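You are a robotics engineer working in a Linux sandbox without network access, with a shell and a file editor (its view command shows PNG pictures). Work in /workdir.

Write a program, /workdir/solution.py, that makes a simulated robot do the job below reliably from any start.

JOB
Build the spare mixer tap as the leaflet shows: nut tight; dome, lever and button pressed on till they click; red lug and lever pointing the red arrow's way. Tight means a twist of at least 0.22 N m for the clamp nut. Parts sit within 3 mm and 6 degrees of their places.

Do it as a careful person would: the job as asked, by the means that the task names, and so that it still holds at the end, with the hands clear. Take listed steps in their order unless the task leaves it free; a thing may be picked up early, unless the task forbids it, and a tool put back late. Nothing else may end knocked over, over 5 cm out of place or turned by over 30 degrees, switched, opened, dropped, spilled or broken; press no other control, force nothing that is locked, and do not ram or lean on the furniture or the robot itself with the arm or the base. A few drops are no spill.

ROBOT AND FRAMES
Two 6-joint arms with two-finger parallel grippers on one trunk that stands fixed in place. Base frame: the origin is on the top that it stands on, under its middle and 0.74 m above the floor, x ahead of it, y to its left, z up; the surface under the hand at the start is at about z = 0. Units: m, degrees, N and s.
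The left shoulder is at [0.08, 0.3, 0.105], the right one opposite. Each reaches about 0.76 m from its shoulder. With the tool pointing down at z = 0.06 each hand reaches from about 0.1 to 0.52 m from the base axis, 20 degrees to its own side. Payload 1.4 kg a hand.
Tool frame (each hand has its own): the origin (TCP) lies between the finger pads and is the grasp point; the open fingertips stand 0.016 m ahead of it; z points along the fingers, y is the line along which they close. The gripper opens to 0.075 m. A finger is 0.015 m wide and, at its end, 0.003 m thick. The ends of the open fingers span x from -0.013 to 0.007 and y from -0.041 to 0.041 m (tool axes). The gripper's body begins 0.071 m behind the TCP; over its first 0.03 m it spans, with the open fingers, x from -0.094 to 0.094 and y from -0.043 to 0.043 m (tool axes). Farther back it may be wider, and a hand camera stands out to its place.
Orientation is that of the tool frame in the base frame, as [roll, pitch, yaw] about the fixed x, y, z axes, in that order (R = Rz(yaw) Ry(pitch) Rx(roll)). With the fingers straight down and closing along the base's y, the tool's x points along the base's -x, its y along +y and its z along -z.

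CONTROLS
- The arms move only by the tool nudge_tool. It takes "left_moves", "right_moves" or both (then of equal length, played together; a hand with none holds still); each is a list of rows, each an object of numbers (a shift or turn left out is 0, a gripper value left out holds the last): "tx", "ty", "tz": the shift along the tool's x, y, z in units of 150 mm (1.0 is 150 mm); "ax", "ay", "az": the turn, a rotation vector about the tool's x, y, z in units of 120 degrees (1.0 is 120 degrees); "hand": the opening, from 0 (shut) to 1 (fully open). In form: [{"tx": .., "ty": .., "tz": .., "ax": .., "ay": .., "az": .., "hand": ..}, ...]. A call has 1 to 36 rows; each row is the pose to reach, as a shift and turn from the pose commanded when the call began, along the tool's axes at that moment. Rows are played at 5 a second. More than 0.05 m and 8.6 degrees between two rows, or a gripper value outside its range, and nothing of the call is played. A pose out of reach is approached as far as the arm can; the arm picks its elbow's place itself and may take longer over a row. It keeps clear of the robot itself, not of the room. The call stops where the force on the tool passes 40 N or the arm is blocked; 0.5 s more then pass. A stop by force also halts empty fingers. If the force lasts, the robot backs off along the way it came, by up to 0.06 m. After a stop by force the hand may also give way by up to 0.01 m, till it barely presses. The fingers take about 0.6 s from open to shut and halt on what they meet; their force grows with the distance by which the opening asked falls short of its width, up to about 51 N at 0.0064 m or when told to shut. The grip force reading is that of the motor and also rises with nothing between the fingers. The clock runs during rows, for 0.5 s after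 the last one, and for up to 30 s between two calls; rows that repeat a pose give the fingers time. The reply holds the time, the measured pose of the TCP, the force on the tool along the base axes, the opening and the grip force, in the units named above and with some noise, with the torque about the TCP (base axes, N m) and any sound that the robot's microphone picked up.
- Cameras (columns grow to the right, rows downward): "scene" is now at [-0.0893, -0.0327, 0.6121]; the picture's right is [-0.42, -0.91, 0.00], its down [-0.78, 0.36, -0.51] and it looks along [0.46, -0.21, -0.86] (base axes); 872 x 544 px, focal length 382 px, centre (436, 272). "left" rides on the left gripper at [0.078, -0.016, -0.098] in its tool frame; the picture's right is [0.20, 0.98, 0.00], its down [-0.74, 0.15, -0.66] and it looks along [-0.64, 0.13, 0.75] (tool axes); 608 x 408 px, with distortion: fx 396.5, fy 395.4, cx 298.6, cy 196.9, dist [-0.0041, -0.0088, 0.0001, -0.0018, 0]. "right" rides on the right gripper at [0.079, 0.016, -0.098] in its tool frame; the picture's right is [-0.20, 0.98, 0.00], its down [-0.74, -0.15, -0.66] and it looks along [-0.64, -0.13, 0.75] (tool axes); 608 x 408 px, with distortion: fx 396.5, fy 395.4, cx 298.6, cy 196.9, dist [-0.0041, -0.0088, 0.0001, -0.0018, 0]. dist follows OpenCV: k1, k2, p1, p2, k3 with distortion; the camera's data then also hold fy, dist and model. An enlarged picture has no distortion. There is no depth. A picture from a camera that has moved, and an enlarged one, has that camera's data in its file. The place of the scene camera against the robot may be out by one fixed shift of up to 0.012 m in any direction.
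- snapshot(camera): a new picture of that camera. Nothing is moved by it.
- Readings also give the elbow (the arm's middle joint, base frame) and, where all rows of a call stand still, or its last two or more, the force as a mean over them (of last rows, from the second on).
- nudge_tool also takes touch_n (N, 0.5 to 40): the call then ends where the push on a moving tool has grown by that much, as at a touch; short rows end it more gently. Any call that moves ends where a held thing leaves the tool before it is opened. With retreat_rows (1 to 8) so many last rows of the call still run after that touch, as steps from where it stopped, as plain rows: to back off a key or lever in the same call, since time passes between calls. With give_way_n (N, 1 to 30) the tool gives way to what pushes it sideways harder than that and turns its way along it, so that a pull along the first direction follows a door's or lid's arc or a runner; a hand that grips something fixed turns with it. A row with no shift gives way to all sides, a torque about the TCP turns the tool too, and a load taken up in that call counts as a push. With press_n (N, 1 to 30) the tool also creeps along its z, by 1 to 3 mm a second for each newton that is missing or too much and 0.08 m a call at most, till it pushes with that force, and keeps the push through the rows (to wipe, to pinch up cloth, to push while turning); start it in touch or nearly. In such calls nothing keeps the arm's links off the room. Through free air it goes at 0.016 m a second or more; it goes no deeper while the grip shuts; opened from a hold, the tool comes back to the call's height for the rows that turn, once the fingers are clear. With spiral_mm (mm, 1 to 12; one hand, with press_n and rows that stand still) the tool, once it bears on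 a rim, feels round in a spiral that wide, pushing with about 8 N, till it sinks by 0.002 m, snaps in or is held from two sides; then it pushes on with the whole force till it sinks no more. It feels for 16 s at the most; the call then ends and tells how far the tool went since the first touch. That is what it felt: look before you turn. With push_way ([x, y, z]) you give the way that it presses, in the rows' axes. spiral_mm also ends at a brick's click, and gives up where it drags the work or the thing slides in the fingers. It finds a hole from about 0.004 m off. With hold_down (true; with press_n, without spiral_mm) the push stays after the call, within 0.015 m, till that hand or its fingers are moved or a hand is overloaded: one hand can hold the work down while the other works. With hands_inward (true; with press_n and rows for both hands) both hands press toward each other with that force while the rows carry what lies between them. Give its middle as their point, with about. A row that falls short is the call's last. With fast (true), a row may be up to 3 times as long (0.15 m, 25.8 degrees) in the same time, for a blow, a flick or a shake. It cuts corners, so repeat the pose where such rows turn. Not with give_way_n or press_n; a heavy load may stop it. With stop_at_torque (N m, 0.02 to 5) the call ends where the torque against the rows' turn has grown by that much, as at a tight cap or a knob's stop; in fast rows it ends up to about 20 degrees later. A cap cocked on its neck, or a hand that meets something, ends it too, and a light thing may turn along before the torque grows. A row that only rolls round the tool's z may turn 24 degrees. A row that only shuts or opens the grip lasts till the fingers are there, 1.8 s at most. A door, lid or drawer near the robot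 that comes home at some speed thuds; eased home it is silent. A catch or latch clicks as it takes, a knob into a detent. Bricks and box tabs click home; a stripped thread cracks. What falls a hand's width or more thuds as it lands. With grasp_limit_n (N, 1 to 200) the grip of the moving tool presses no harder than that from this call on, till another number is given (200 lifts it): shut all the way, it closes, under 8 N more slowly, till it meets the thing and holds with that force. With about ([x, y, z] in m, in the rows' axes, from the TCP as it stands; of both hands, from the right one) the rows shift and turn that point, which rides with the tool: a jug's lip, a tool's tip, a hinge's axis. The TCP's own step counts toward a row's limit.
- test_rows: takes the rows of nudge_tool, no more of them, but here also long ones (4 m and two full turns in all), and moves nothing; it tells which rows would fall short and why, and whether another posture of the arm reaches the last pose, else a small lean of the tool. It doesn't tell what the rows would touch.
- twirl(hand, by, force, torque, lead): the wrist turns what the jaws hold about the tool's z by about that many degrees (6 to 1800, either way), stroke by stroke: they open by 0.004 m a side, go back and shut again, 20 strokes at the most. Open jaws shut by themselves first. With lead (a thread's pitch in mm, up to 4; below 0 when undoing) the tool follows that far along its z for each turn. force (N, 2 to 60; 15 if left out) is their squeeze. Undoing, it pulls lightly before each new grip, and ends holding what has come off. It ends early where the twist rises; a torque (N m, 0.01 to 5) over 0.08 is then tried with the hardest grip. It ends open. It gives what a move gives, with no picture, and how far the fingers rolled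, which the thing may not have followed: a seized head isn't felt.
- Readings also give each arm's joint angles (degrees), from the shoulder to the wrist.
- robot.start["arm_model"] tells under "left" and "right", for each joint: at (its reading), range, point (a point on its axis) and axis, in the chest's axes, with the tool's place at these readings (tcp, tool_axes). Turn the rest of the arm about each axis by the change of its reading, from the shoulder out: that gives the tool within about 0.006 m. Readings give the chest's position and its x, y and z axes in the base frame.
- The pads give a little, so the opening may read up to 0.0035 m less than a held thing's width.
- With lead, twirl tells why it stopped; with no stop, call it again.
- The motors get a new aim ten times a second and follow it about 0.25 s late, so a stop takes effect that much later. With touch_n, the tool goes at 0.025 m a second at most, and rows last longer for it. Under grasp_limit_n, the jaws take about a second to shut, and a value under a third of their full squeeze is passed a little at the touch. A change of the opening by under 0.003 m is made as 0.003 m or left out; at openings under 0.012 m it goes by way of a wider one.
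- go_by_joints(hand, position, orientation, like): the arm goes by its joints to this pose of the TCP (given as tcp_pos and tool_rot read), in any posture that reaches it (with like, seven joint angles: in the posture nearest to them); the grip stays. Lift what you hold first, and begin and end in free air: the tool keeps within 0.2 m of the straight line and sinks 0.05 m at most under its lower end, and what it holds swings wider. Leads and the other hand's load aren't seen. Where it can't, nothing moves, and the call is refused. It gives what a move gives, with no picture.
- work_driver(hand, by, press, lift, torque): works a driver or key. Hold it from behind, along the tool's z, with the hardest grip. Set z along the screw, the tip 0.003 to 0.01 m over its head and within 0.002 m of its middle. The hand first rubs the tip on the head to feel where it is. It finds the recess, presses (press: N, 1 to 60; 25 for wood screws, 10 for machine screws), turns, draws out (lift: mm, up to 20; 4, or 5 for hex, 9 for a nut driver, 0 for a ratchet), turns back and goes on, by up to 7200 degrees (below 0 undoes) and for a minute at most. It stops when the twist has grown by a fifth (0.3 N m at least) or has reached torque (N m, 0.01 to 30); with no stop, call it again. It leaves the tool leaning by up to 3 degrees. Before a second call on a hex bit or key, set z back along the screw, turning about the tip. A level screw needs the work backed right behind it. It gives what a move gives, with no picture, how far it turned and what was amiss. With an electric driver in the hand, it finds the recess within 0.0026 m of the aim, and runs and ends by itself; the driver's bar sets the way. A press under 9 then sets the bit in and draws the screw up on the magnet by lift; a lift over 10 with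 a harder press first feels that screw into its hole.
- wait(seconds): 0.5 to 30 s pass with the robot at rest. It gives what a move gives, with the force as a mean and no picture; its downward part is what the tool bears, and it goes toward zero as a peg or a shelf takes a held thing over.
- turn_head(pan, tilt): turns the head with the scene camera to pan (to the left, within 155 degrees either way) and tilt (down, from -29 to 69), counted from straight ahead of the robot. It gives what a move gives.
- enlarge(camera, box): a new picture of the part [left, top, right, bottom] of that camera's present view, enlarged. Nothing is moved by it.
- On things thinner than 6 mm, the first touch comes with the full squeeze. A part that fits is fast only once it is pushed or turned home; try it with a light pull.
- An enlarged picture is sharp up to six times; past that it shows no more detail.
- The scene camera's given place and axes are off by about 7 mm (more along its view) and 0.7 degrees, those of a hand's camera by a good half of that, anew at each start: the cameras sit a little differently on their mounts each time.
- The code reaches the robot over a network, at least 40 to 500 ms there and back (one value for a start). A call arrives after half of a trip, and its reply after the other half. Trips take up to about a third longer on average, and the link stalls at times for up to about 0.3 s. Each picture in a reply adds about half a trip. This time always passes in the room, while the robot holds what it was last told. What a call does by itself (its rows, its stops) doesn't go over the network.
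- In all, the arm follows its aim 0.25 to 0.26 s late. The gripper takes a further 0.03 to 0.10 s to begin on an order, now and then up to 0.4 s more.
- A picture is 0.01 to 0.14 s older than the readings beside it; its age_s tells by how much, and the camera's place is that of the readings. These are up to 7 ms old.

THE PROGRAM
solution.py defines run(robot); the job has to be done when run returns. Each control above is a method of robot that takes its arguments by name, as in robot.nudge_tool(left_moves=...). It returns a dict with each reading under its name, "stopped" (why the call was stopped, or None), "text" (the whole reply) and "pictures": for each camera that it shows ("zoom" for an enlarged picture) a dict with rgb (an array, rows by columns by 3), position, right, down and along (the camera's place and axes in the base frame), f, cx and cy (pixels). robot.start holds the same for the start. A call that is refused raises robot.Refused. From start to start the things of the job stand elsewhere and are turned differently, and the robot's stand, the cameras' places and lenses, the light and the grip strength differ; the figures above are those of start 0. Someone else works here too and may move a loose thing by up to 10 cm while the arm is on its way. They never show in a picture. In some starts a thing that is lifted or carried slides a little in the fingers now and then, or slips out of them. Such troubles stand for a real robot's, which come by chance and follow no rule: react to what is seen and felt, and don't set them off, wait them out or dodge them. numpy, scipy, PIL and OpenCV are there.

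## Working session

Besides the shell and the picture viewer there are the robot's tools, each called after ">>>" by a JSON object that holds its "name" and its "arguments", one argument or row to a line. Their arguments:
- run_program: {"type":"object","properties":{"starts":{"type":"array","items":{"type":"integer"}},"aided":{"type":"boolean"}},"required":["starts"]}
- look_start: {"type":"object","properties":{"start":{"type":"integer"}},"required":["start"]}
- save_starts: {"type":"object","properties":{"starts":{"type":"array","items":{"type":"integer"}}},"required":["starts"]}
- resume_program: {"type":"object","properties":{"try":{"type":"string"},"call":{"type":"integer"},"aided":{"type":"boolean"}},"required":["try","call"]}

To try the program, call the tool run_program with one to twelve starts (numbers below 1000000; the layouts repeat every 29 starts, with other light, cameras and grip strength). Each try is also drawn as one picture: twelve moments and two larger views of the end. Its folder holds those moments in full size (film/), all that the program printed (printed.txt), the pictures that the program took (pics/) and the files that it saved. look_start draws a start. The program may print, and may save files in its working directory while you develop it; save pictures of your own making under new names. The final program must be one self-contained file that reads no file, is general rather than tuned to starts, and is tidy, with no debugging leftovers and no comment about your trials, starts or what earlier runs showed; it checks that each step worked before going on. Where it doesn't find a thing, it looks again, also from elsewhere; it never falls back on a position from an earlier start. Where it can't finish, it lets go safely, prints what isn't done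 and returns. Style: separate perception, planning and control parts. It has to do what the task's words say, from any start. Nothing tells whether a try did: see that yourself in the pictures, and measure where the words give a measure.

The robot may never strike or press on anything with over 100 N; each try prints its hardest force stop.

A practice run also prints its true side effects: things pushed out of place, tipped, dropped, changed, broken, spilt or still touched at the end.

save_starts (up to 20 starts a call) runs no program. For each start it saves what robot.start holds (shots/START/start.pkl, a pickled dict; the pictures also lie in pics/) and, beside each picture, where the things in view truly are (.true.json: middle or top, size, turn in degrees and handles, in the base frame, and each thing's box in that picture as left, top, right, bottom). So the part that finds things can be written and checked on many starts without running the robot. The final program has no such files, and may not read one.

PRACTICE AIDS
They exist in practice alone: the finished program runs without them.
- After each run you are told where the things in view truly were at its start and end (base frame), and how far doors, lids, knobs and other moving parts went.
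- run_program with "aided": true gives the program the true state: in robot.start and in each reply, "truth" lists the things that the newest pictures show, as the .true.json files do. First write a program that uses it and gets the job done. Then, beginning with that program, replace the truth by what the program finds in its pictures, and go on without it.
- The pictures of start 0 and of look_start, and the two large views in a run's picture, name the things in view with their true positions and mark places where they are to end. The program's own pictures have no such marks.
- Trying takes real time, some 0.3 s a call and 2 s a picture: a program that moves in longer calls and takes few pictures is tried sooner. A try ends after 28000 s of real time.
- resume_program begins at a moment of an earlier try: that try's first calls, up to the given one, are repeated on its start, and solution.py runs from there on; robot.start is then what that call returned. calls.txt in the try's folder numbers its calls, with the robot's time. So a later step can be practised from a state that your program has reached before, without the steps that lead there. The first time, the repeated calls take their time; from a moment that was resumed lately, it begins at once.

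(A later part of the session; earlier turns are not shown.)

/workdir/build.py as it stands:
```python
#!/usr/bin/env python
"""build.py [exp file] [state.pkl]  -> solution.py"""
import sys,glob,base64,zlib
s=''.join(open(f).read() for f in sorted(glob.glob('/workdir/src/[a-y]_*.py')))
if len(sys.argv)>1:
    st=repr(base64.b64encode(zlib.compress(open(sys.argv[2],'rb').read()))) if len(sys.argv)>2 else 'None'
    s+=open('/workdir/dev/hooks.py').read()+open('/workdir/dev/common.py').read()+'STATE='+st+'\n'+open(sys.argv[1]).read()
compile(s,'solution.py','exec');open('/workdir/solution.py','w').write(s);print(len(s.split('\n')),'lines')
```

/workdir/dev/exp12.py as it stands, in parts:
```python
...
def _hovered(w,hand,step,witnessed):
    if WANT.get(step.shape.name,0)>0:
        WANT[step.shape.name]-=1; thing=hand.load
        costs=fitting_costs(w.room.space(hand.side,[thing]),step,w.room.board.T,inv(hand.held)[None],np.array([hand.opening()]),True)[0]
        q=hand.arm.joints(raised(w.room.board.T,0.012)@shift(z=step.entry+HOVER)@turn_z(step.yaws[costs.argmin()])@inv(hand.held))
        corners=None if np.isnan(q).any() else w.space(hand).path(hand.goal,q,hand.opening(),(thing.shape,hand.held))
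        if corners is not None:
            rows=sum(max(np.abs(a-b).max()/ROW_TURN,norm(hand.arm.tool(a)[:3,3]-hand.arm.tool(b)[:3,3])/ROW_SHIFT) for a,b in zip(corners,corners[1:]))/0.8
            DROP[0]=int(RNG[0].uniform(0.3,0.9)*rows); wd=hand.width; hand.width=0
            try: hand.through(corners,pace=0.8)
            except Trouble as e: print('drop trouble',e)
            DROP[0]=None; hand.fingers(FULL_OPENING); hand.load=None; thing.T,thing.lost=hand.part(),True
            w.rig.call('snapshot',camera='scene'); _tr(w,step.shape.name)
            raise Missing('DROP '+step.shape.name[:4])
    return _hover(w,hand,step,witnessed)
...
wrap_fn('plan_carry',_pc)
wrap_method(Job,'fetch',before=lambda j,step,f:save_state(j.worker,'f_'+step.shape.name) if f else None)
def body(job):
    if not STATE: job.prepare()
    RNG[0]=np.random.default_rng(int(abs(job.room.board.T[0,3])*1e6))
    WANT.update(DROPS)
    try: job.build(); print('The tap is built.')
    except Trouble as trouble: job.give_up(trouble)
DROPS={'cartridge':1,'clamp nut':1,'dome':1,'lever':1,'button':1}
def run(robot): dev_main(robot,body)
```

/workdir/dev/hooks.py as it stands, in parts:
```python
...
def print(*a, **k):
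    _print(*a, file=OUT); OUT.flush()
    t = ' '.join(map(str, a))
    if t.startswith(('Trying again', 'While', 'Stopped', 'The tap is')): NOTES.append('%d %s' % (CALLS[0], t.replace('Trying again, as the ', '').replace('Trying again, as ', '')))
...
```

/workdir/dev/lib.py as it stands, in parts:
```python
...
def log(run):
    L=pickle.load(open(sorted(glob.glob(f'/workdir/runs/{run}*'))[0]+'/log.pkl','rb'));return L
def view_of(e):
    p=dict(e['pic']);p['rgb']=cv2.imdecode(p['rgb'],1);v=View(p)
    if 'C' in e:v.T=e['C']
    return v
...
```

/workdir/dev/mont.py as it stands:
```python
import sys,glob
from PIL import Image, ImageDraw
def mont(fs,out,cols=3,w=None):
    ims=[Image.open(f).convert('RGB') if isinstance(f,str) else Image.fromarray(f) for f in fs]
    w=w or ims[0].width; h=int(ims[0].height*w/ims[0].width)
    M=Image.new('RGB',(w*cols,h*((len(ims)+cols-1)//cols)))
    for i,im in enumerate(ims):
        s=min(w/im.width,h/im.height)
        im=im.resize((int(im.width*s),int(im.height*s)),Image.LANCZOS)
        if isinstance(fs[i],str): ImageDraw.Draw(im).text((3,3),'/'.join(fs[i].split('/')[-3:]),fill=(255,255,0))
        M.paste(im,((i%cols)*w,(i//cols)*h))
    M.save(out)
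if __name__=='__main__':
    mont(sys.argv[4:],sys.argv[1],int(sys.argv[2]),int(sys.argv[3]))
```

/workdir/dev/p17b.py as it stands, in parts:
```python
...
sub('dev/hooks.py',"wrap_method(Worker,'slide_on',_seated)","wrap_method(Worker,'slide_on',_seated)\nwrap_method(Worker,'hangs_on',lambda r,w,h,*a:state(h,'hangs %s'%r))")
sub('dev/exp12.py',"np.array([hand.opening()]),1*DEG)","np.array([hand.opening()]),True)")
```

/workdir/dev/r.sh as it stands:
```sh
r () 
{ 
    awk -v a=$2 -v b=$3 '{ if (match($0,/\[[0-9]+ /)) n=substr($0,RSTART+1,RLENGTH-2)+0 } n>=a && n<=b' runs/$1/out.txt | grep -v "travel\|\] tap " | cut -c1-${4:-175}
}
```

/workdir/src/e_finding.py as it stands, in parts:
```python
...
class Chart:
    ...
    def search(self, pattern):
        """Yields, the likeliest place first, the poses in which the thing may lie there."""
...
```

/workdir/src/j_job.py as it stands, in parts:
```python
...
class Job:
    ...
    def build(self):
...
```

```bash
cd /workdir; cat src/g_control.py
```

```text
# ======================================================================================
# CONTROL: the robot's calls, and moving one hand along joint paths
# ======================================================================================

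ROW_KEYS = ("tx", "ty", "tz", "ax", "ay", "az")
ROW_UNITS = np.array([0.15] * 3 + [120 * DEG] * 3)
ROW_SHIFT, ROW_TURN, ROWS_PER_CALL = 0.04, 7.2 * DEG, 24
FRICTION_LAG = np.array([0.15, 0.24, 0.22, 0.22, 0.22, 0.22]) * DEG


class Trouble(Exception):
    """A step did not work out."""


class Stopped(Trouble):
    """The robot ended a move early."""


class Missing(Trouble):
    """A thing is not where it was."""


class Awkward(Trouble):
    """A part lies badly in the fingers."""


class Rig:
    """The robot, with its newest readings and the number of clicks heard."""

    def __init__(self, robot):
        self.robot, self.readings, self.clicks, self.hands = robot, dict(robot.start), 0, []
        self.lenses = {name: View(picture) for name, picture in robot.start["pictures"].items()}

    def call(self, name, **arguments):
        try:
            reply = getattr(self.robot, name)(**arguments)
        except self.robot.Refused as refusal:
            raise Trouble(f"{name} was refused: {refusal}")
        self.readings.update(reply)
        heard = reply["text"].partition("heard:")[2].partition("\n")[0]
        self.clicks += "snap" in heard or "click" in heard
        return reply

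    def picture(self, camera, around=None):
        """A new view, enlarged round some points in the camera's frame if they are given."""
        if around is None:
            return View(self.call("snapshot", camera=camera)["pictures"][camera])
        lens = self.lenses[camera]
        size = np.array([lens.width, lens.height], float)
        uv = np.clip(lens.pixels(around.reshape(-1, 3)), 0, size)
        half = size / 2 * np.clip((np.ptp(uv, axis=0) / size).max(), 1 / 6, 1)
        middle = np.clip((uv.min(0) + uv.max(0)) / 2, half, size - half)
        box_ = [int(round(v)) for v in (*(middle - half), *(middle + half))]
        return View(self.call("enlarge", camera=camera, box=box_)["pictures"]["zoom"])


class Head:
    """The scene camera; errors tell how it truly sits against its told pose, at each pan and tilt."""

    def __init__(self, rig):
        self.rig, self.errors, self.angles = rig, {}, None
        self.told = rig.lenses["scene"].told

    def camera(self):
        return self.told @ self.errors.get(self.angles, next(iter(self.errors.values()), np.eye(4)))

    def turn(self, pan, tilt):
        """Turns to these degrees, and gives the whole view."""
        if self.angles != (pan, tilt):
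            self.rig.call("turn_head", pan=pan, tilt=tilt)
            self.angles = pan, tilt
        return self.picture()

    def picture(self, around=None):
        """A new view, enlarged round some points in the base frame."""
        view = self.rig.picture("scene", None if around is None else apply(inv(self.camera()), around))
        self.told = view.told
        view.T = self.camera()
        return view


class Hand:
    """Moves one arm. Joints are as the robot reads them; poses are true ones, by the arm's model.
    load is the thing in the fingers, held its pose in the tool's frame and width the opening when it was taken."""

    def __init__(self, rig, side):
        self.rig, self.side = rig, side
        self.arm = ArmModel(side, inv(self.read_pose()) @ rig.lenses[side].told)
        self.load = self.held = self.width = None
        self.resume()
        rig.hands.append(self)

    def resume(self):
        """Takes the measured pose as the commanded one, as the robot does after a stop."""
        self.aim, self.goal, self.trim, self.push = self.read_pose(), self.q(), np.zeros(6), np.zeros(6)
        self.doubt = 2 * self.scatter()

    def scatter(self):
        """Covariance of the pose at which friction lets the tool come to rest."""
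        J = jacobian(self.goal, np.zeros(3)) * FRICTION_LAG[:, None]
        return J.T @ J + np.diag([0.4 * MM] * 3 + [0.001] * 3) ** 2

    def check_aim(self):
        """The commanded pose is known only as a sum of rows; each miss in free air corrects it a little."""
        base, scatter = ARM_BASES[self.side], self.scatter()
        gain = self.doubt @ np.linalg.inv(self.doubt + scatter)
        miss = untwist(forward(self.q())[0] @ inv(forward(self.goal)[0]))
        self.aim = base @ twist(gain @ miss) @ inv(base) @ self.aim
        self.doubt += 0.04 * scatter - gain @ self.doubt

    def reading(self, name):
        return np.array(self.rig.readings[f"{self.side}_{name}"], float)

    def read_pose(self):
        return pose(self.reading("tcp_pos"),
                    Rotation.from_euler("xyz", self.reading("tool_rot"), degrees=True).as_matrix())

    def q(self):
        return inverse(inv(ARM_BASES[self.side]) @ self.read_pose(), stretch=True)

    def tool(self):
        return self.arm.tool(self.q())

    def camera(self):
        return self.tool() @ self.arm.mount

    def part(self):
        return self.tool() @ self.held

    def landing(self, T, level):
        """The pose T of the held part, or as much above it as the fingertips would reach below a level."""
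        return raised(T, dip(T @ inv(self.held), level))

    def parked(self):
        return np.abs(self.goal - PARKED[self.side]).max() < 3 * DEG

    def opening(self):
        return float(self.reading("opening"))

    def picture(self, around=None):
        """A new view from the hand's camera, enlarged round some points in the base frame."""
        view = self.rig.picture(self.side, None if around is None else apply(inv(self.camera()), around))
        view.T, view.fingers = self.camera(), [(fingers_at(self.opening()), inv(self.arm.mount))]
        return view

    def nudge(self, poses, opening=None, **options):
        """One call through commanded poses."""
        rows = [dict(zip(ROW_KEYS, map(float, untwist(inv(self.aim) @ T) / ROW_UNITS))) for T in poses]
        if opening is not None:
            for row in rows:
                row["hand"] = float(np.clip(opening / FULL_OPENING, 0, 1))
        reply = self.rig.call("nudge_tool", **{f"{self.side}_moves": rows}, **options)
        self.aim, why = poses[-1], reply["stopped"] or ("out of reach" in reply["text"] and "out of reach")
        if why:
            for hand in self.rig.hands:
                hand.resume()
        if self.load is not None and self.opening() < self.width - min(0.004, self.width / 2):
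            thing, self.load = self.load, None
            thing.T, thing.lost = self.part(), True
            raise Missing(f"the {thing.shape.name} slipped out of the fingers")
        if why:
            raise Stopped(f"the {self.side} arm was stopped: {why}")

    def command(self, q, push):
        """Joints to ask for so that the soft arm stands at q, bears its load and exerts the push
        (force and torque at the tool's origin, along the base's axes)."""
        if self.load is not None:
            lift = self.load.shape.weight * UP
            lever = self.arm.tool(q)[:3, :3] @ apply(self.held, self.load.shape.balance)
            push = push + np.r_[lift, np.cross(lever, lift)]
        return q + self.trim + strain(q + self.arm.zeros, push)

    def follow(self, path, push=0.0, pace=1.0, hold=0, opening=None, rows=None, **options):
        """Glides through a dense path of joints while the push changes evenly to the one given."""
        if np.isnan(path).any():
            raise Trouble("a pose is out of reach")
        pushes = np.linspace(self.push, push + np.zeros(6), len(path) + 1)[1:]
        commands = []
        for q, step, wrench in zip(path, np.diff(path, axis=0, prepend=self.goal[None]), pushes):
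            self.trim += (FRICTION_LAG * np.sign(step) - self.trim) * (1 - np.exp(-np.abs(step) / (0.5 * DEG)))
            commands.append(self.command(q, wrench))
        commands = np.clip(commands, np.minimum(JOINT_LOW, path), np.maximum(JOINT_HIGH, path))
        T = np.concatenate([[inv(ARM_BASES[self.side]) @ self.aim], forward(commands)[0]])
        commands = np.vstack([inverse(T[0], stretch=True), commands])
        turn = Rotation.from_matrix(T[1:, :3, :3] @ T[:-1, :3, :3].transpose(0, 2, 1)).magnitude()
        effort = np.maximum(np.linalg.norm(np.diff(T[:, :3, 3], axis=0), axis=1) / ROW_SHIFT, turn / ROW_TURN) / pace
        effort = np.r_[0, np.cumsum(effort + 1e-9)]
        count = math.ceil(effort[-1] + 1.6) if effort[-1] > 0.4 else 1
        speeds = np.minimum(1, np.minimum(0.5 * (np.arange(count) + 1), 0.3 * (count - np.arange(count))))
        speeds = speeds if rows is None else np.ones(rows)
        marks = np.r_[np.cumsum(speeds) / speeds.sum(), np.ones(hold)] * effort[-1]
        poses = ARM_BASES[self.side] @ forward(np.array([np.interp(marks, effort, c) for c in commands.T]).T)[0]
        self.goal, self.push = path[-1], pushes[-1]
        for chunk in np.array_split(poses, math.ceil(len(poses) / ROWS_PER_CALL)):
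            self.nudge(chunk, opening, **options)

    def overstretched(self):
        return (self.reading("joint angles")[3] - 90) * DEG < STRAIGHT_ELBOW

    def unlock_elbow(self):
        """An elbow that is bent the wrong way comes back through the stretch as the straight arm swings down."""
        bend, swing = np.array([0, -0.5, 1, -0.5, 0, 0]), np.array([0, -1, 0, 0, 0, 0])
        straight = self.q() + (STRAIGHT_ELBOW - self.q()[2]) * bend
        self.follow(joined(straight + np.array([0 * swing, 18 * swing, 3 * swing, 3 * swing + 20 * bend]) * DEG), pace=0.8)

    def through(self, corners, pace=1.0, opening=None):
        """Moves the joints in straight lines from corner to corner, in free air; gently out of a stretch, where
        the elbow might bend the wrong way."""
        path = joined(corners)
        bent = np.argmax(path[:, 2] > -50 * DEG)
        if bent and path[0, 2] < -58 * DEG and not self.overstretched():
            self.follow(path[:bent + 1], pace=0.4, opening=opening)
            path = path[bent:]
        if self.overstretched():
            self.unlock_elbow()
            raise Stopped(f"the {self.side} elbow was bent the wrong way")
        self.follow(path, pace=pace, hold=1, opening=opening)
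        self.check_aim()

    def line(self, *targets, **options):
        """Moves the tool along straight lines through true poses."""
        stops = [self.arm.tool(self.goal), *targets]
        poses = [moved(A, share * offset(A, B)) for A, B in zip(stops, targets) for share in np.linspace(0, 1, 12)]
        self.follow(self.arm.joints(np.array(poses)), **options)

    def miss(self, point=np.zeros(3)):
        """How far a point of the tool, and the tool's axes, are from where they should be."""
        return offset(self.tool() @ pose(point), self.arm.tool(self.goal) @ pose(point))

    def settle(self, within, upright, point=FINGERTIP, tries=3):
        """Closes in on the goal in free air till a point of the tool is within a distance of it, level and upright."""
        for _ in range(tries):
            miss = self.miss(point)
            if max(norm(miss[:2]), 0.04 * norm(miss[3:])) < within and abs(miss[2]) < upright:
                break
            miss[2] *= abs(miss[2]) > upright / 2
            wanted = moved(self.tool() @ pose(point), miss) @ pose(-point)
            self.trim = np.clip(self.trim + np.nan_to_num(self.arm.joints(wanted) - self.q()), -1.5 * DEG, 1.5 * DEG)
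            self.follow(self.goal[None], self.push, hold=1)

    def pressing(self, force, point, torque=(0, 0, 0)):
        """The push with which the hand exerts a force at a point, and a torque."""
        return np.r_[force, np.cross(point - self.arm.tool(self.goal)[:3, 3], force) + torque]

    def fingers(self, opening, squeeze=None):
        """Opens or shuts the grip where it is."""
        options = {} if squeeze is None else {"grasp_limit_n": squeeze}
        self.nudge([self.aim], opening, **options)
        return self.opening()
```

```bash
cd /workdir; python - <<'EOF'
s=open('dev/exp12.py').read()
s=s.replace("uniform(0.3,0.9)","uniform(0.1,0.9)").replace("DROPS={'cartridge':1,'clamp nut':1,'dome':1,'lever':1,'button':1}","DROPS={'gasket':1,'deck plate':1,'spout':1,'bearing ring':1}")
s=s.replace("    try: job.build(); print('The tap is built.')","    job.steps=job.steps\n    b=Job.mount\n    def upto(self,step):\n        if self.done>4: raise SystemError\n        return b(self,step)\n    Job.mount=upto\n    try: job.build(); print('The tap is built.')\n    except SystemError: print('The tap is built so far.')")
s=s.replace("if f else None","if f.fitting or f.taking else None")
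open('dev/exp14.py','w').write(s)
EOF
python build.py dev/exp14.py
```

```text
3440 lines
```

>>> {"name": "run_program", "arguments": {
  "starts": [0,1,2,3,4,5,6,7,8,9]
}}

```text
start 0: the program ran to its end; ended at 654 s after 376 calls; force stops 0; side effects: none; picture: runs/045_start0/film.png
truly, at the start (base frame, m): mixer tap body middle [0.318, -0.182, 0.064], turned -88.0 degrees; deck gasket middle [0.238, 0.066, 0.016], turned -3.0 degrees; deck plate middle [0.242, 0.158, 0.02], turned -3.0 degrees; swivel spout middle [0.42, -0.645, 0.023], turned 26.0 degrees; bearing ring middle [0.244, -0.691, 0.004], turned -87.0 degrees; tap cartridge middle [0.639, -0.425, 0.026], turned -30.0 degrees; clamp nut middle [0.324, -0.392, 0.009], turned 35.0 degrees; dome cover middle [0.253, -0.532, 0.013], turned -77.0 degrees; steel lever middle [0.117, -0.549, 0.017], turned -99.0 degrees; lever button middle [0.159, -0.207, 0.005], turned -44.0 degrees; spout stand middle [0.453, -0.495, 0.029], turned -90.0 degrees; leaflet middle [0.539, -0.115, 0.133], turned -94.0 degrees; plate rest middle [0.24, 0.112, 0.007], turned -93.0 degrees
truly, at the end (base frame, m): mixer tap body middle [0.318, -0.182, 0.064], turned -88.0 degrees; deck gasket middle [0.317, -0.181, 0.043], turned -88.0 degrees; deck plate middle [0.318, -0.183, 0.051], turned 93.0 degrees; bearing ring middle [0.318, -0.182, 0.11], turned 95.0 degrees; swivel spout middle [0.242, -0.141, 0.125], turned -119.0 degrees; bearing ring middle [0.318, -0.182, 0.06], turned -177.0 degrees; tap cartridge middle [0.639, -0.425, 0.026], turned -30.0 degrees; clamp nut middle [0.324, -0.392, 0.009], turned 35.0 degrees; dome cover middle [0.253, -0.532, 0.013], turned -77.0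 degrees; steel lever middle [0.117, -0.549, 0.017], turned -99.0 degrees; lever button middle [0.159, -0.207, 0.005], turned -44.0 degrees
done 5 91 DROP gask. | 146 DROP deck. | 183 feel deck False | 202 DROP bear. | 253 DROP spou. | spou t95 R4 | 335 bearing ring is not where it was. | 376 The tap is built so far.

start 1: the program ran to its end; ended at 521 s after 299 calls; force stops 0; side effects: none; picture: runs/045_start1/film.png
truly, at the start (base frame, m): mixer tap body middle [0.329, 0.231, 0.064], turned -81.0 degrees; deck gasket middle [0.29, 0.468, 0.016], turned 6.0 degrees; deck plate middle [0.28, 0.559, 0.02], turned 6.0 degrees; bearing ring middle [0.317, 0.003, 0.004], turned -156.0 degrees; swivel spout middle [0.5, -0.089, 0.028], turned 112.0 degrees; bearing ring middle [0.327, -0.247, 0.004], turned -91.0 degrees; tap cartridge middle [0.029, -0.107, 0.026], turned 132.0 degrees; clamp nut middle [0.129, 0.066, 0.009], turned 5.0 degrees; dome cover middle [0.107, -0.158, 0.013], turned -9.0 degrees; steel lever middle [0.17, -0.065, 0.017], turned 112.0 degrees; lever button middle [0.46, 0.36, 0.005], turned 106.0 degrees; leaflet middle [0.604, 0.27, 0.133], turned -90.0 degrees; spout stand middle [0.502, -0.11, 0.029], turned -61.0 degrees; plate rest middle [0.285, 0.514, 0.007], turned -84.0 degrees
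truly, at the end (base frame, m): mixer tap body middle [0.329, 0.231, 0.064], turned -81.0 degrees; deck gasket middle [0.33, 0.232, 0.043], turned -81.0 degrees; deck plate middle [0.329, 0.231, 0.051], turned 99.0 degrees; bearing ring middle [0.329, 0.232, 0.06], turned -116.0 degrees; swivel spout middle [0.243, 0.222, 0.125], turned -83.0 degrees; bearing ring middle [0.329, 0.231, 0.109], turned -81.0 degrees; tap cartridge middle [0.029, -0.107, 0.026], turned 132.0 degrees; clamp nut middle [0.129, 0.066, 0.009], turned 5.0 degrees; dome cover middle [0.107, -0.158, 0.013], turned -9.0 degrees; steel lever middle [0.17, -0.065, 0.017], turned 112.0 degrees; lever button middle [0.46, 0.36, 0.005], turned 106.0 degrees
done 5 67 DROP gask. | 110 DROP deck. | 157 DROP bear. | 206 DROP spou. | spou t75 D4 | 249 feel spou True | 253 feel spou True | 299 The tap is built so far.

start 2: the program ran to its end; ended at 1106 s after 570 calls; force stops 0; side effects: none; picture: runs/045_start2/film.png
truly, at the start (base frame, m): mixer tap body middle [0.381, 0.193, 0.064], turned -96.0 degrees; deck gasket middle [0.246, 0.457, 0.016], turned -19.0 degrees; deck plate middle [0.276, 0.544, 0.02], turned -19.0 degrees; bearing ring middle [0.549, -0.001, 0.004], turned 164.0 degrees; swivel spout middle [0.427, -0.197, 0.031], turned -174.0 degrees; bearing ring middle [0.205, 0.206, 0.004], turned 134.0 degrees; tap cartridge middle [0.257, 0.104, 0.026], turned 175.0 degrees; clamp nut middle [0.284, -0.104, 0.009], turned 61.0 degrees; dome cover middle [0.348, -0.223, 0.013], turned 0.0 degrees; steel lever middle [0.105, -0.136, 0.017], turned 102.0 degrees; lever button middle [0.333, -0.05, 0.005], turned -101.0 degrees; leaflet middle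 [0.605, 0.282, 0.133], turned -90.0 degrees; spout stand middle [0.448, -0.11, 0.029], turned -88.0 degrees; plate rest middle [0.261, 0.5, 0.007], turned -109.0 degrees
truly, at the end (base frame, m): mixer tap body middle [0.381, 0.193, 0.064], turned -96.0 degrees; deck gasket middle [0.381, 0.192, 0.043], turned -95.0 degrees; deck plate middle [0.382, 0.192, 0.051], turned -95.0 degrees; bearing ring middle [0.713, -0.055, 0.004], turned 100.0 degrees; swivel spout middle [0.486, 0.293, 0.026], turned -178.0 degrees; bearing ring middle [0.381, 0.193, 0.06], turned -16.0 degrees; tap cartridge middle [0.257, 0.104, 0.026], turned 175.0 degrees; clamp nut middle [0.284, -0.104, 0.009], turned 61.0 degrees; dome cover middle [0.348, -0.223, 0.013], turned 0.0 degrees; steel lever middle [0.105, -0.136, 0.017], turned 102.0 degrees; lever button middle [0.333, -0.05, 0.005], turned -101.0 degrees
done 4 69 DROP gask. | 125 DROP deck. | 153 feel deck True | 174 DROP bear. | 224 DROP spou. | spou t90 D4 | 316 bearing ring was not found. | 324 bearing ring cannot be taken where it lies. | 334 bearing ring cannot be taken where it lies. | 408 bearing ring was not found. | 418 bearing ring cannot be taken where it lies. | 428 bearing ring cannot be taken where it lies. | 504 bearing ring was not found. | 519 bearing ring is not where it was. | 541 bearing ring and the tap do not show together. | 547 bearing ring slipped out of the fingers. | 563 spout does not show on the tap. | 567 spout does not show on the tap. | 570 Stopped, as the bearing ring could not be fitted. Not done: bearing ring, ca

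start 3: the program ran to its end; ended at 491 s after 318 calls; force stops 0; side effects: none; picture: runs/045_start3/film.png
truly, at the start (base frame, m): mixer tap body middle [0.315, 0.135, 0.064], turned -83.0 degrees; deck gasket middle [0.323, 0.392, 0.016], turned -6.0 degrees; deck plate middle [0.332, 0.483, 0.02], turned -6.0 degrees; bearing ring middle [0.269, -0.191, 0.004], turned -169.0 degrees; swivel spout middle [0.496, -0.245, 0.031], turned -166.0 degrees; bearing ring middle [0.571, -0.08, 0.004], turned 162.0 degrees; tap cartridge middle [0.211, -0.096, 0.026], turned 134.0 degrees; clamp nut middle [0.256, -0.274, 0.009], turned -160.0 degrees; dome cover middle [0.351, -0.135, 0.013], turned 85.0 degrees; steel lever middle [0.155, -0.211, 0.017], turned 75.0 degrees; lever button middle [0.157, -0.123, 0.005], turned -145.0 degrees; spout stand middle [0.453, -0.195, 0.029], turned -90.0 degrees; plate rest middle [0.328, 0.438, 0.007], turned -96.0 degrees; leaflet middle [0.575, 0.193, 0.133], turned -90.0 degrees
truly, at the end (base frame, m): mixer tap body middle [0.315, 0.135, 0.064], turned -83.0 degrees; deck gasket middle [0.314, 0.136, 0.043], turned -83.0 degrees; deck plate middle [0.315, 0.135, 0.051], turned -83.0 degrees; bearing ring middle [0.314, 0.135, 0.06], turned 152.0 degrees; swivel spout middle [0.229, 0.124, 0.125], turned -82.0 degrees; bearing ring middle [0.314, 0.135, 0.109], turned 142.0 degrees; tap cartridge middle [0.211, -0.096, 0.026], turned 134.0 degrees; clamp nut middle [0.256, -0.274, 0.009], turned -160.0 degrees; dome cover middle [0.351, -0.135, 0.013], turned 85.0 degrees; steel lever middle [0.155, -0.211, 0.017], turned 75.0 degrees; lever button middle [0.157, -0.123, 0.005],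 turned -145.0 degrees; plate rest middle [0.328, 0.438, 0.007], turned -96.0 degrees
done 5 71 DROP gask. | 117 DROP deck. | 169 DROP bear. | 216 DROP spou. | spou t91 H8 | 318 The tap is built so far.

start 4: the program ran to its end; ended at 567 s after 339 calls; force stops 0; side effects: none; picture: runs/045_start4/film.png
truly, at the start (base frame, m): mixer tap body middle [0.31, 0.16, 0.064], turned -90.0 degrees; deck gasket middle [0.334, 0.416, 0.016], turned 4.0 degrees; deck plate middle [0.328, 0.508, 0.02], turned 4.0 degrees; bearing ring middle [0.559, -0.167, 0.004], turned -162.0 degrees; swivel spout middle [0.432, -0.342, 0.021], turned 14.0 degrees; bearing ring middle [0.127, 0.059, 0.004], turned -69.0 degrees; tap cartridge middle [0.163, 0.155, 0.026], turned -81.0 degrees; clamp nut middle [0.6, -0.045, 0.009], turned -143.0 degrees; dome cover middle [0.454, 0.035, 0.013], turned 0.0 degrees; steel lever middle [0.168, -0.124, 0.017], turned 177.0 degrees; lever button middle [0.354, -0.101, 0.005], turned 177.0 degrees; spout stand middle [0.433, -0.199, 0.029], turned -98.0 degrees; plate rest middle [0.331, 0.462, 0.007], turned -86.0 degrees; leaflet middle [0.604, 0.22, 0.133], turned -90.0 degrees
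truly, at the end (base frame, m): mixer tap body middle [0.31, 0.16, 0.064], turned -90.0 degrees; deck gasket middle [0.309, 0.159, 0.043], turned 90.0 degrees; deck plate middle [0.31, 0.161, 0.051], turned 90.0 degrees; bearing ring middle [0.31, 0.16, 0.11], turned -105.0 degrees; swivel spout middle [0.235, 0.204, 0.125], turned -120.0 degrees; bearing ring middle [0.31, 0.16, 0.06], turned -68.0 degrees; tap cartridge middle [0.163, 0.155, 0.026], turned -81.0 degrees; clamp nut middle [0.605, -0.044, 0.009], turned -139.0 degrees; dome cover middle [0.454, 0.035, 0.013], turned 0.0 degrees; steel lever middle [0.168, -0.124, 0.017], turned 177.0 degrees; lever button middle [0.354, -0.101, 0.005], turned 177.0 degrees
done 5 70 DROP gask. | 122 DROP deck. | 161 feel deck True | 180 DROP bear. | spou t89 D3 | 228 DROP spou. | spou t87 D2 | 339 The tap is built so far.

start 5: the program ran to its end; ended at 2043 s after 542 calls; force stops 1, the hardest at 40 N; side effects: none; picture: runs/045_start5/film.png
truly, at the start (base frame, m): mixer tap body middle [0.31, 0.21, 0.064], turned -90.0 degrees; deck gasket middle [0.249, 0.478, 0.016], turned 14.0 degrees; deck plate middle [0.227, 0.568, 0.02], turned 14.0 degrees; bearing ring middle [0.449, 0.236, 0.004], turned 157.0 degrees; swivel spout middle [0.493, -0.134, 0.077], turned 21.0 degrees; bearing ring middle [0.309, -0.166, 0.004], turned 127.0 degrees; tap cartridge middle [0.258, -0.086, 0.026], turned -118.0 degrees; clamp nut middle [0.236, -0.276, 0.009], turned 175.0 degrees; dome cover middle [0.447, 0.078, 0.013], turned 142.0 degrees; steel lever middle [0.09, -0.085, 0.017], turned 143.0 degrees; lever button middle [0.146, 0.134, 0.005], turned 100.0 degrees; leaflet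 middle [0.604, 0.27, 0.133], turned -90.0 degrees; spout stand middle [0.491, -0.128, 0.029], turned -69.0 degrees; plate rest middle [0.238, 0.523, 0.007], turned -76.0 degrees
truly, at the end (base frame, m): mixer tap body middle [0.31, 0.21, 0.064], turned -90.0 degrees; deck gasket middle [0.31, 0.21, 0.043], turned -90.0 degrees; deck plate middle [0.309, 0.21, 0.051], turned -90.0 degrees; bearing ring middle [0.459, 0.236, 0.004], turned 180.0 degrees; swivel spout middle [0.513, 0.057, 0.029], turned -116.0 degrees; bearing ring middle [0.31, 0.21, 0.06], turned 166.0 degrees; tap cartridge middle [0.258, -0.086, 0.026], turned -118.0 degrees; clamp nut middle [0.236, -0.276, 0.009], turned 175.0 degrees; dome cover middle [0.453, 0.038, 0.013], turned -166.0 degrees; steel lever middle [0.09, -0.085, 0.017], turned 143.0 degrees; lever button middle [0.146, 0.134, 0.005], turned 100.0 degrees
done 3 72 DROP gask. | 93 fingers did not close on the part. | 109 fingers did not close on the part. | 126 left arm was stopped: stopped in row 1 (left hand): the force on the tool passed its limit at 40 N (the readings are from after the stop); the commanded pose is now the measured one. | 207 DROP deck. | 260 DROP bear. | 313 stand came up with the spout. | 332 DROP spou. | spou t147 Dinf | 344 spout cannot be taken where it lies. | spou t147 Dinf | 356 spout cannot be taken where it lies. | spou t147 Dinf | 393 spout cannot be taken where it lies. | spou t147 Dinf | 405 spout cannot be taken where it lies. | 447 spout is not where it was. | spou t148 Dinf | 461 spout cannot be taken where it li

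start 6: the program ran to its end; ended at 1099 s after 406 calls; force stops 0; side effects: none; picture: runs/045_start6/film.png
truly, at the start (base frame, m): mixer tap body middle [0.321, -0.16, 0.064], turned 88.0 degrees; deck gasket middle [0.34, 0.098, 0.016], turned 4.0 degrees; deck plate middle [0.335, 0.189, 0.02], turned 4.0 degrees; bearing ring middle [0.165, -0.342, 0.004], turned 61.0 degrees; swivel spout middle [0.484, -0.604, 0.029], turned 66.0 degrees; bearing ring middle [0.575, -0.434, 0.004], turned -80.0 degrees; tap cartridge middle [0.168, -0.141, 0.026], turned 106.0 degrees; clamp nut middle [0.46, -0.31, 0.009], turned 59.0 degrees; dome cover middle [0.094, -0.512, 0.013], turned -161.0 degrees; steel lever middle [0.25, -0.561, 0.017], turned -150.0 degrees; lever button middle [0.268, -0.432, 0.005], turned 179.0 degrees; plate rest middle [0.337, 0.143, 0.007], turned -86.0 degrees; spout stand middle [0.453, -0.495, 0.029], turned -90.0 degrees
truly, at the end (base frame, m): mixer tap body middle [0.321, -0.16, 0.064], turned 88.0 degrees; deck gasket middle [0.32, -0.159, 0.043], turned -92.0 degrees; deck plate middle [0.321, -0.16, 0.051], turned 87.0 degrees; bearing ring middle [0.165, -0.342, 0.004], turned 61.0 degrees; swivel spout middle [0.617, -0.355, 0.029], turned -78.0 degrees; bearing ring middle [0.322, -0.16, 0.06], turned -65.0 degrees; tap cartridge middle [0.168, -0.141, 0.026], turned 106.0 degrees; clamp nut middle [0.46, -0.31, 0.009], turned 59.0 degrees; dome cover middle [0.094, -0.512, 0.013], turned -161.0 degrees; steel lever middle [0.25, -0.561, 0.017], turned -150.0 degrees; lever button middle [0.268, -0.432, 0.005], turned 179.0 degrees
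done 3 67 DROP gask. | 117 DROP deck. | 147 feel deck True | 167 DROP bear. | 216 a pose is out of reach. | 226 DROP spou. | spou t90 D3 | 237 spout is not where it was. | spou t51 R7 | 255 spout is not where it was. | 280 fingers did not close on the part. | 291 spout is not where it was. | spou t50 D1 | 319 fingers did not close on the part. | spou t51 D2 | 339 fingers did not close on the part. | 348 spout is not where it was. | 371 fingers did not close on the part. | 380 spout is not where it was. | spou t147 Dinf | 396 spout cannot be taken where it lies. | 406 Stopped, as the spout could not be fitted. Not done: spout, bearing ring, cartridge, clamp nut, dome, lever, button.

start 7: the program ran to its end; ended at 555 s after 315 calls; force stops 0; side effects: none; picture: runs/045_start7/film.png
truly, at the start (base frame, m): mixer tap body middle [0.309, 0.129, 0.064], turned -89.0 degrees; deck gasket middle [0.272, 0.395, 0.016], turned -15.0 degrees; deck plate middle [0.295, 0.484, 0.02], turned -15.0 degrees; bearing ring middle [0.202, -0.29, 0.004], turned 0.0 degrees; swivel spout middle [0.496, -0.281, 0.031], turned 178.0 degrees; bearing ring middle [0.207, -0.077, 0.004], turned 115.0 degrees; tap cartridge middle [0.21, -0.187, 0.026], turned -45.0 degrees; clamp nut middle [0.441, 0.06, 0.009], turned 141.0 degrees; dome cover middle [0.105, -0.021, 0.013], turned 145.0 degrees; steel lever middle [0.33, -0.249, 0.017], turned -103.0 degrees; lever button middle [0.18, 0.156, 0.005], turned 170.0 degrees; spout stand middle [0.484, -0.2, 0.029], turned -110.0 degrees; plate rest middle [0.284, 0.439, 0.007], turned -105.0 degrees; leaflet middle [0.595, 0.187, 0.133], turned -87.0 degrees
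truly, at the end (base frame, m): mixer tap body middle [0.309, 0.129, 0.064], turned -89.0 degrees; deck gasket middle [0.309, 0.129, 0.043], turned 90.0 degrees; deck plate middle [0.309, 0.129, 0.051], turned -89.0 degrees; bearing ring middle [0.309, 0.129, 0.11], turned -30.0 degrees; swivel spout middle [0.234, 0.086, 0.125], turned -60.0 degrees; bearing ring middle [0.309, 0.129, 0.06], turned 158.0 degrees; tap cartridge middle [0.21, -0.187, 0.026], turned -45.0 degrees; clamp nut middle [0.427, 0.055, 0.009], turned 153.0 degrees; dome cover middle [0.105, -0.021, 0.013], turned 145.0 degrees; steel lever middle [0.33, -0.249, 0.017], turned -103.0 degrees; lever button middle [0.18, 0.156, 0.005], turned 170.0 degrees
done 5 69 DROP gask. | 103 feel gask True | 120 DROP deck. | 169 DROP bear. | 220 DROP spou. | spou t90 D5 | 315 The tap is built so far.

start 8: the program ran to its end; ended at 955 s after 509 calls; force stops 0; side effects: none; picture: runs/045_start8/film.png
truly, at the start (base frame, m): mixer tap body middle [0.269, 0.002, 0.064], turned -90.0 degrees; deck gasket middle [0.254, 0.299, 0.016], turned -4.0 degrees; deck plate middle [0.261, 0.39, 0.02], turned -4.0 degrees; bearing ring middle [0.164, -0.242, 0.004], turned -78.0 degrees; swivel spout middle [0.378, -0.304, 0.077], turned 0.0 degrees; bearing ring middle [0.131, 0.029, 0.004], turned 117.0 degrees; tap cartridge middle [0.214, -0.335, 0.026], turned -75.0 degrees; clamp nut middle [0.4, -0.06, 0.009], turned 10.0 degrees; dome cover middle [0.605, -0.237, 0.013], turned -48.0 degrees; steel lever middle [0.282, -0.337, 0.017], turned -15.0 degrees; lever button middle [0.219, -0.194, 0.005], turned -28.0 degrees; spout stand middle [0.378, -0.298, 0.029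], turned -90.0 degrees; plate rest middle [0.257, 0.345, 0.007], turned -94.0 degrees; leaflet middle [0.554, 0.07, 0.133], turned -90.0 degrees
truly, at the end (base frame, m): mixer tap body middle [0.269, 0.002, 0.064], turned -90.0 degrees; deck gasket middle [0.268, 0.002, 0.043], turned -90.0 degrees; deck plate middle [0.268, 0.001, 0.051], turned -91.0 degrees; bearing ring middle [0.269, 0.002, 0.11], turned -41.0 degrees; swivel spout middle [0.182, 0.004, 0.125], turned -91.0 degrees; bearing ring middle [0.269, 0.002, 0.06], turned 88.0 degrees; tap cartridge middle [0.14, -0.264, 0.013], turned -74.0 degrees; clamp nut middle [0.399, -0.06, 0.009], turned 11.0 degrees; dome cover middle [0.605, -0.237, 0.013], turned -48.0 degrees; steel lever middle [0.277, -0.337, 0.017], turned -8.0 degrees; lever button middle [0.219, -0.194, 0.005], turned -28.0 degrees
done 5 87 DROP gask. | 135 DROP deck. | 182 DROP bear. | 230 stand came up with the spout. | 241 right arm was stopped: stopped in row 4 (right hand): the arm was blocked (hand on something outside); the commanded pose is now the measured one. | 260 fingers did not close on the part. | 272 spout is not where it was. | spou t100 D5 | 317 right arm was stopped: out of reach. | spou t100 D9 | 359 DROP spou. | spou t90 Dinf | 389 spout cannot be taken where it lies. | spou t103 D3 | 503 feel bear True | 509 The tap is built so far.

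start 9: the program ran to its end; ended at 388 s after 254 calls; force stops 1, the hardest at 40 N; side effects: none; picture: runs/045_start9/film.png
truly, at the start (base frame, m): mixer tap body middle [0.312, -0.134, 0.064], turned 173.0 degrees; deck gasket middle [0.249, 0.061, 0.016], turned -22.0 degrees; deck plate middle [0.283, 0.147, 0.02], turned -22.0 degrees; bearing ring middle [0.489, -0.664, 0.004], turned -156.0 degrees; swivel spout middle [0.481, -0.499, 0.077], turned 4.0 degrees; bearing ring middle [0.216, -0.292, 0.004], turned -40.0 degrees; tap cartridge middle [0.287, -0.554, 0.026], turned 78.0 degrees; clamp nut middle [0.371, -0.55, 0.009], turned 35.0 degrees; dome cover middle [0.119, -0.48, 0.013], turned 4.0 degrees; steel lever middle [0.198, -0.597, 0.017], turned -113.0 degrees; lever button middle [0.367, -0.455, 0.005], turned 18.0 degrees; plate rest middle [0.266, 0.104, 0.007], turned -112.0 degrees; spout stand middle [0.481, -0.492, 0.029], turned -86.0 degrees
truly, at the end (base frame, m): mixer tap body middle [0.312, -0.134, 0.064], turned 173.0 degrees; deck gasket middle [0.269, -0.022, 0.014], turned -7.0 degrees; deck plate middle [0.283, 0.147, 0.02], turned -21.0 degrees; bearing ring middle [0.489, -0.664, 0.004], turned -156.0 degrees; swivel spout middle [0.481, -0.499, 0.077], turned 4.0 degrees; bearing ring middle [0.216, -0.292, 0.004], turned -40.0 degrees; tap cartridge middle [0.287, -0.554, 0.026], turned 78.0 degrees; clamp nut middle [0.371, -0.55, 0.009], turned 35.0 degrees; dome cover middle [0.119, -0.48, 0.013], turned 4.0 degrees; steel lever middle [0.198, -0.597, 0.017], turned -113.0 degrees; lever button middle [0.367, -0.455, 0.005], turned 18.0 degrees
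done 0 69 DROP gask. | 82 gasket cannot be taken where it lies. | 91 gasket cannot be taken where it lies. | 116 fingers did not close on the part. | 135 fingers did not close on the part. | 151 fingers did not close on the part. | 169 fingers did not close on the part. | 185 fingers did not close on the part. | 201 fingers did not close on the part. | 214 right arm was stopped: stopped in row 1 (right hand): the force on the tool passed its limit at 40 N (the readings are from after the stop); the commanded pose is now the measured one. | 232 fingers did not close on the part. | 249 fingers did not close on the part. | 254 Stopped, as the gasket could not be fitted. Not done: gasket, deck plate, b
```

```bash
cd /workdir; grep -H "MERITS" runs/04[35]_start*/out.txt | cut -c6-120; . dev/r.sh; r 045_start8 218 262 190 | grep -v "IDENT\|front .* 0.[0-3]"; cat dev/lift.py
```

```text
043_start134/out.txt:   MERITS [  0.     1.89 752.62   6.06]
043_start136/out.txt:   MERITS [ 15.73  45.62   7.16 215.6 ]
043_start136/out.txt:   MERITS [   0.     13.82 1641.13   18.25]
043_start139/out.txt:   MERITS [   0.     19.7  1683.8    62.43]
043_start144/out.txt:   MERITS [  0.     0.24 280.54  15.27]
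045_start5/out.txt:   MERITS [  2.16  23.8    1.79 134.99]
045_start5/out.txt:   MERITS [   0.      0.   1515.81   59.74]
045_start8/out.txt:   MERITS [ 0.    9.61  9.8  31.94]
== [218 315s] spout [ 383.88 -226.36   14.08] right 0.9  None
   [221 323s] settled miss [ 0.78  0.41 -0.86 -0.15 -0.11 -0.28] F [0.  0.1 0.5] M [-0.01  0.03 -0.02] op 41.9 0.0
   [222 324s] settled miss [-0.18  0.28 -0.87 -0.15 -0.11 -0.28] F [-0.7  0.2  0.9] M [-0.02  0.02 -0.01] op 41.9 0.2
   [223 325s] fingers miss [ 0.72  0.97 -0.76 -0.25  0.12  0.13] F [-0.2 -0.5  0.2] M [-0.01 -0.04  0.06] op 24.8 55.7
   [226 328s] hangs True miss [-1.31  1.   -5.36  0.09  0.85  0.28] F [-0.2 -0.3 -5.7] M [-0.08 -0.01  0.03] op 24.3 56.1
   MERITS [ 0.    9.61  9.8  31.94]
   [229 334s] fingers miss [-0.5  -1.    0.   -0.1   0.07 -0.07] F [-0.3  0.5  0. ] M [ 0.01  0.04 -0.01] op 40.2 0.1
Trying again, as the stand came up with the spout.
[236 340s] front spout 0.57 191 [ 376.93 -225.52   41.72] -85 5 [-12.47  12.7   16.4    9.86   4.39   5.49]
== survey [236 340s] lack [] 394 18
== [237 340s] spout [ 399.11 -240.35   16.37] right 1.5  None
  [241 351.0] stopped in row 4 (right hand): the arm was blocked (hand on something outside); the commanded pose is now the measured one stops so far: 1 | stopped in row 4 (right hand): the 
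Trying again, as the right arm was stopped: stopped in row 4 (right hand): the arm was blocked (hand on something outside); the commanded pose is now the measured one.
  [242 351.9] None stops so far: 1
  [243 355.1] None stops so far: 1
[247 355s] front spout 0.78 261 [ 377.19 -228.9    38.17] -95 6 [-26.35  18.11  21.43   0.43  -2.44  -2.98]
== survey [247 355s] lack [] 388 25
== [248 355s] spout [ 395.53 -241.4    16.67] right 1.8  None
  [249 361.8] None stops so far: 1
  [251 363.9] None stops so far: 1
  [252 365.4] None stops so far: 1
  [253 366.4] None stops so far: 1
   [253 366s] settled miss [ 23.92   7.92  34.38   3.9  -10.72  -0.3 ] F [-2.   4.8 15.2] M [-0.19  0.16 -0.04] op 39.0 0.0
  [254 367.8] None stops so far: 1
  [255 368.8] None stops so far: 1
  [256 369.8] None stops so far: 1
   [256 370s] settled miss [ 24.72   7.7   37.63   3.81 -11.63  -0.37] F [-1.2  4.4 16.4] M [-0.22  0.18 -0.02] op 39.0 0.1
  [257 370.8] None stops so far: 1
   [257 371s] fingers miss [14.8   3.57 21.18  2.55 -8.08 -0.31] F [-2.3  3.3 13.2] M [-0.22 -0.02  0.  ] op 0.0 42.4
  [258 372.2] None stops so far: 1
  [259 373.4] None stops so far: 1
   [259 373s] fingers miss [12.34  5.43 22.82  3.38 -7.07  0.42] F [0.8 2.4 7.3] M [-0.06  0.11 -0.03] op 40.6 0.0
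  [260 375.0] None stops so far: 1
Trying again, as the fingers did not close on the part.
  [261 376.2] None stops so far: 1
  [262 380.0] None stops so far: 1
from lib import *
import glob,re
for d in sorted(glob.glob('../runs/03[5-9]_*')):
    try: L=pickle.load(open(d+'/log.pkl','rb'))
    except Exception: continue
    txt=open(d+'/out.txt').read()
    m=re.search(r'== \[(\d+) \d+s\] spout \[ *(\S+) +(\S+) +(\S+) *\] (\w+) (\S+)',txt)
    if not m: continue
    n0,side=int(m[1]),m[5]
    ks=[i for i,e in enumerate(L) if e['n']>n0 and e['args'].get('grasp_limit_n')]
    if not ks: continue
    k=ks[0];a,b=L[k],L[k+1]
    Ta,Tb=tool_of(a['r'],side),tool_of(b['r'],side)
    o=offset(raised(Ta,.08),Tb)*U6
    tr=re.search(r'\[%d \d+s\] fingers.*\n.*travel miss \[(.*?)\]'%a['n'],txt)
    print(d[-12:],side[0],m[6],'lift miss',o.round(1),'F',np.array(b['r'][side+'_force']).round(1),'M',np.array(b['r'][side+'_moment']).round(2),'tr',tr and np.array(tr[1].split(),float)[:3].round(0))
```

```bash
cd /workdir/dev; cat > t21.py <<'EOF'
from lib import *
import re
ims=[]
for run in ('043_start136','045_start5','045_start8'):
    L=log(run);txt=open(f'../runs/{run}/out.txt').read()
    n=int(re.search(r'\[(\d+) \d+s\] hangs True',txt)[1]);print(run,re.search(r'\[(\d+) \d+s\] hangs True.*',txt)[0])
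    es=[e for e in L if 'pic' in e and n-9<=e['n']<=n+12 and e['side']=='scene']
    e=[e for e in es if e['n']==n][0];ims.append(cv2.resize(view_of(e).rgb,(436,272)))
    later=[e for e in es if e['n']>n]
    ims.append(cv2.resize(view_of(later[-1]).rgb,(436,272)))
    e=[e for e in L if 'pic' in e and e['n']==n-1][0];ims.append(cv2.resize(view_of(e).rgb,(436,272)))
cv2.imwrite('/tmp/a.png',np.vstack([np.hstack(ims[i:i+3]) for i in (0,3,6)])[...,::-1])
EOF
python t21.py; cd ..; grep -h "hangs False" runs/04[35]_start*/out.txt | cut -c1-150
```

```text
043_start136 [188 399s] hangs True miss [ -6.05   0.93 -16.46  -0.2    3.14   0.26] F [ 1.  -0.1 -6. ] M [-0.08 -0.03  0.01] op 25.5 50.1
045_start5 [309 430s] hangs True miss [ -6.12  -1.38 -19.68  -2.02   3.31   0.16] F [ 0.6 -0.7 -5.5] M [-0.06 -0.04 -0.02] op 24.6 52.3
045_start8 [226 328s] hangs True miss [-1.31  1.   -5.36  0.09  0.85  0.28] F [-0.2 -0.3 -5.7] M [-0.08 -0.01  0.03] op 24.3 56.1
   [149 209s] hangs False miss [ 0.14  0.05 -2.66 -0.38  0.29  0.14] F [ 0.  -0.6 -3.4] M [ 0.   -0.01 -0.01] op 24.8 52.9
   [208 435s] hangs False miss [ 0.5   0.31 -0.45  0.09  0.15  0.07] F [-2.2  0.4 -4.2] M [ 0.    0.01 -0.01] op 25.0 49.7
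   [153 239s] hangs False miss [ 1.35 -0.45 -0.93 -0.12  0.4   0.1 ] F [ 0.   0.7 -3.4] M [0.02 0.   0.02] op 25.9 54.0
   [143 195s] hangs False miss [ 0.25 -0.08 -1.3   0.08  0.08 -0.13] F [ 0.2 -0.1 -4.2] M [-0.02 -0.02  0.02] op 25.0 50.4
   [329 459s] hangs False miss [ 1.2  -0.93 -1.52 -0.34 -0.07 -0.06] F [-0.4 -0.4 -3.1] M [0.01 0.02 0.02] op 24.8 52.1
```

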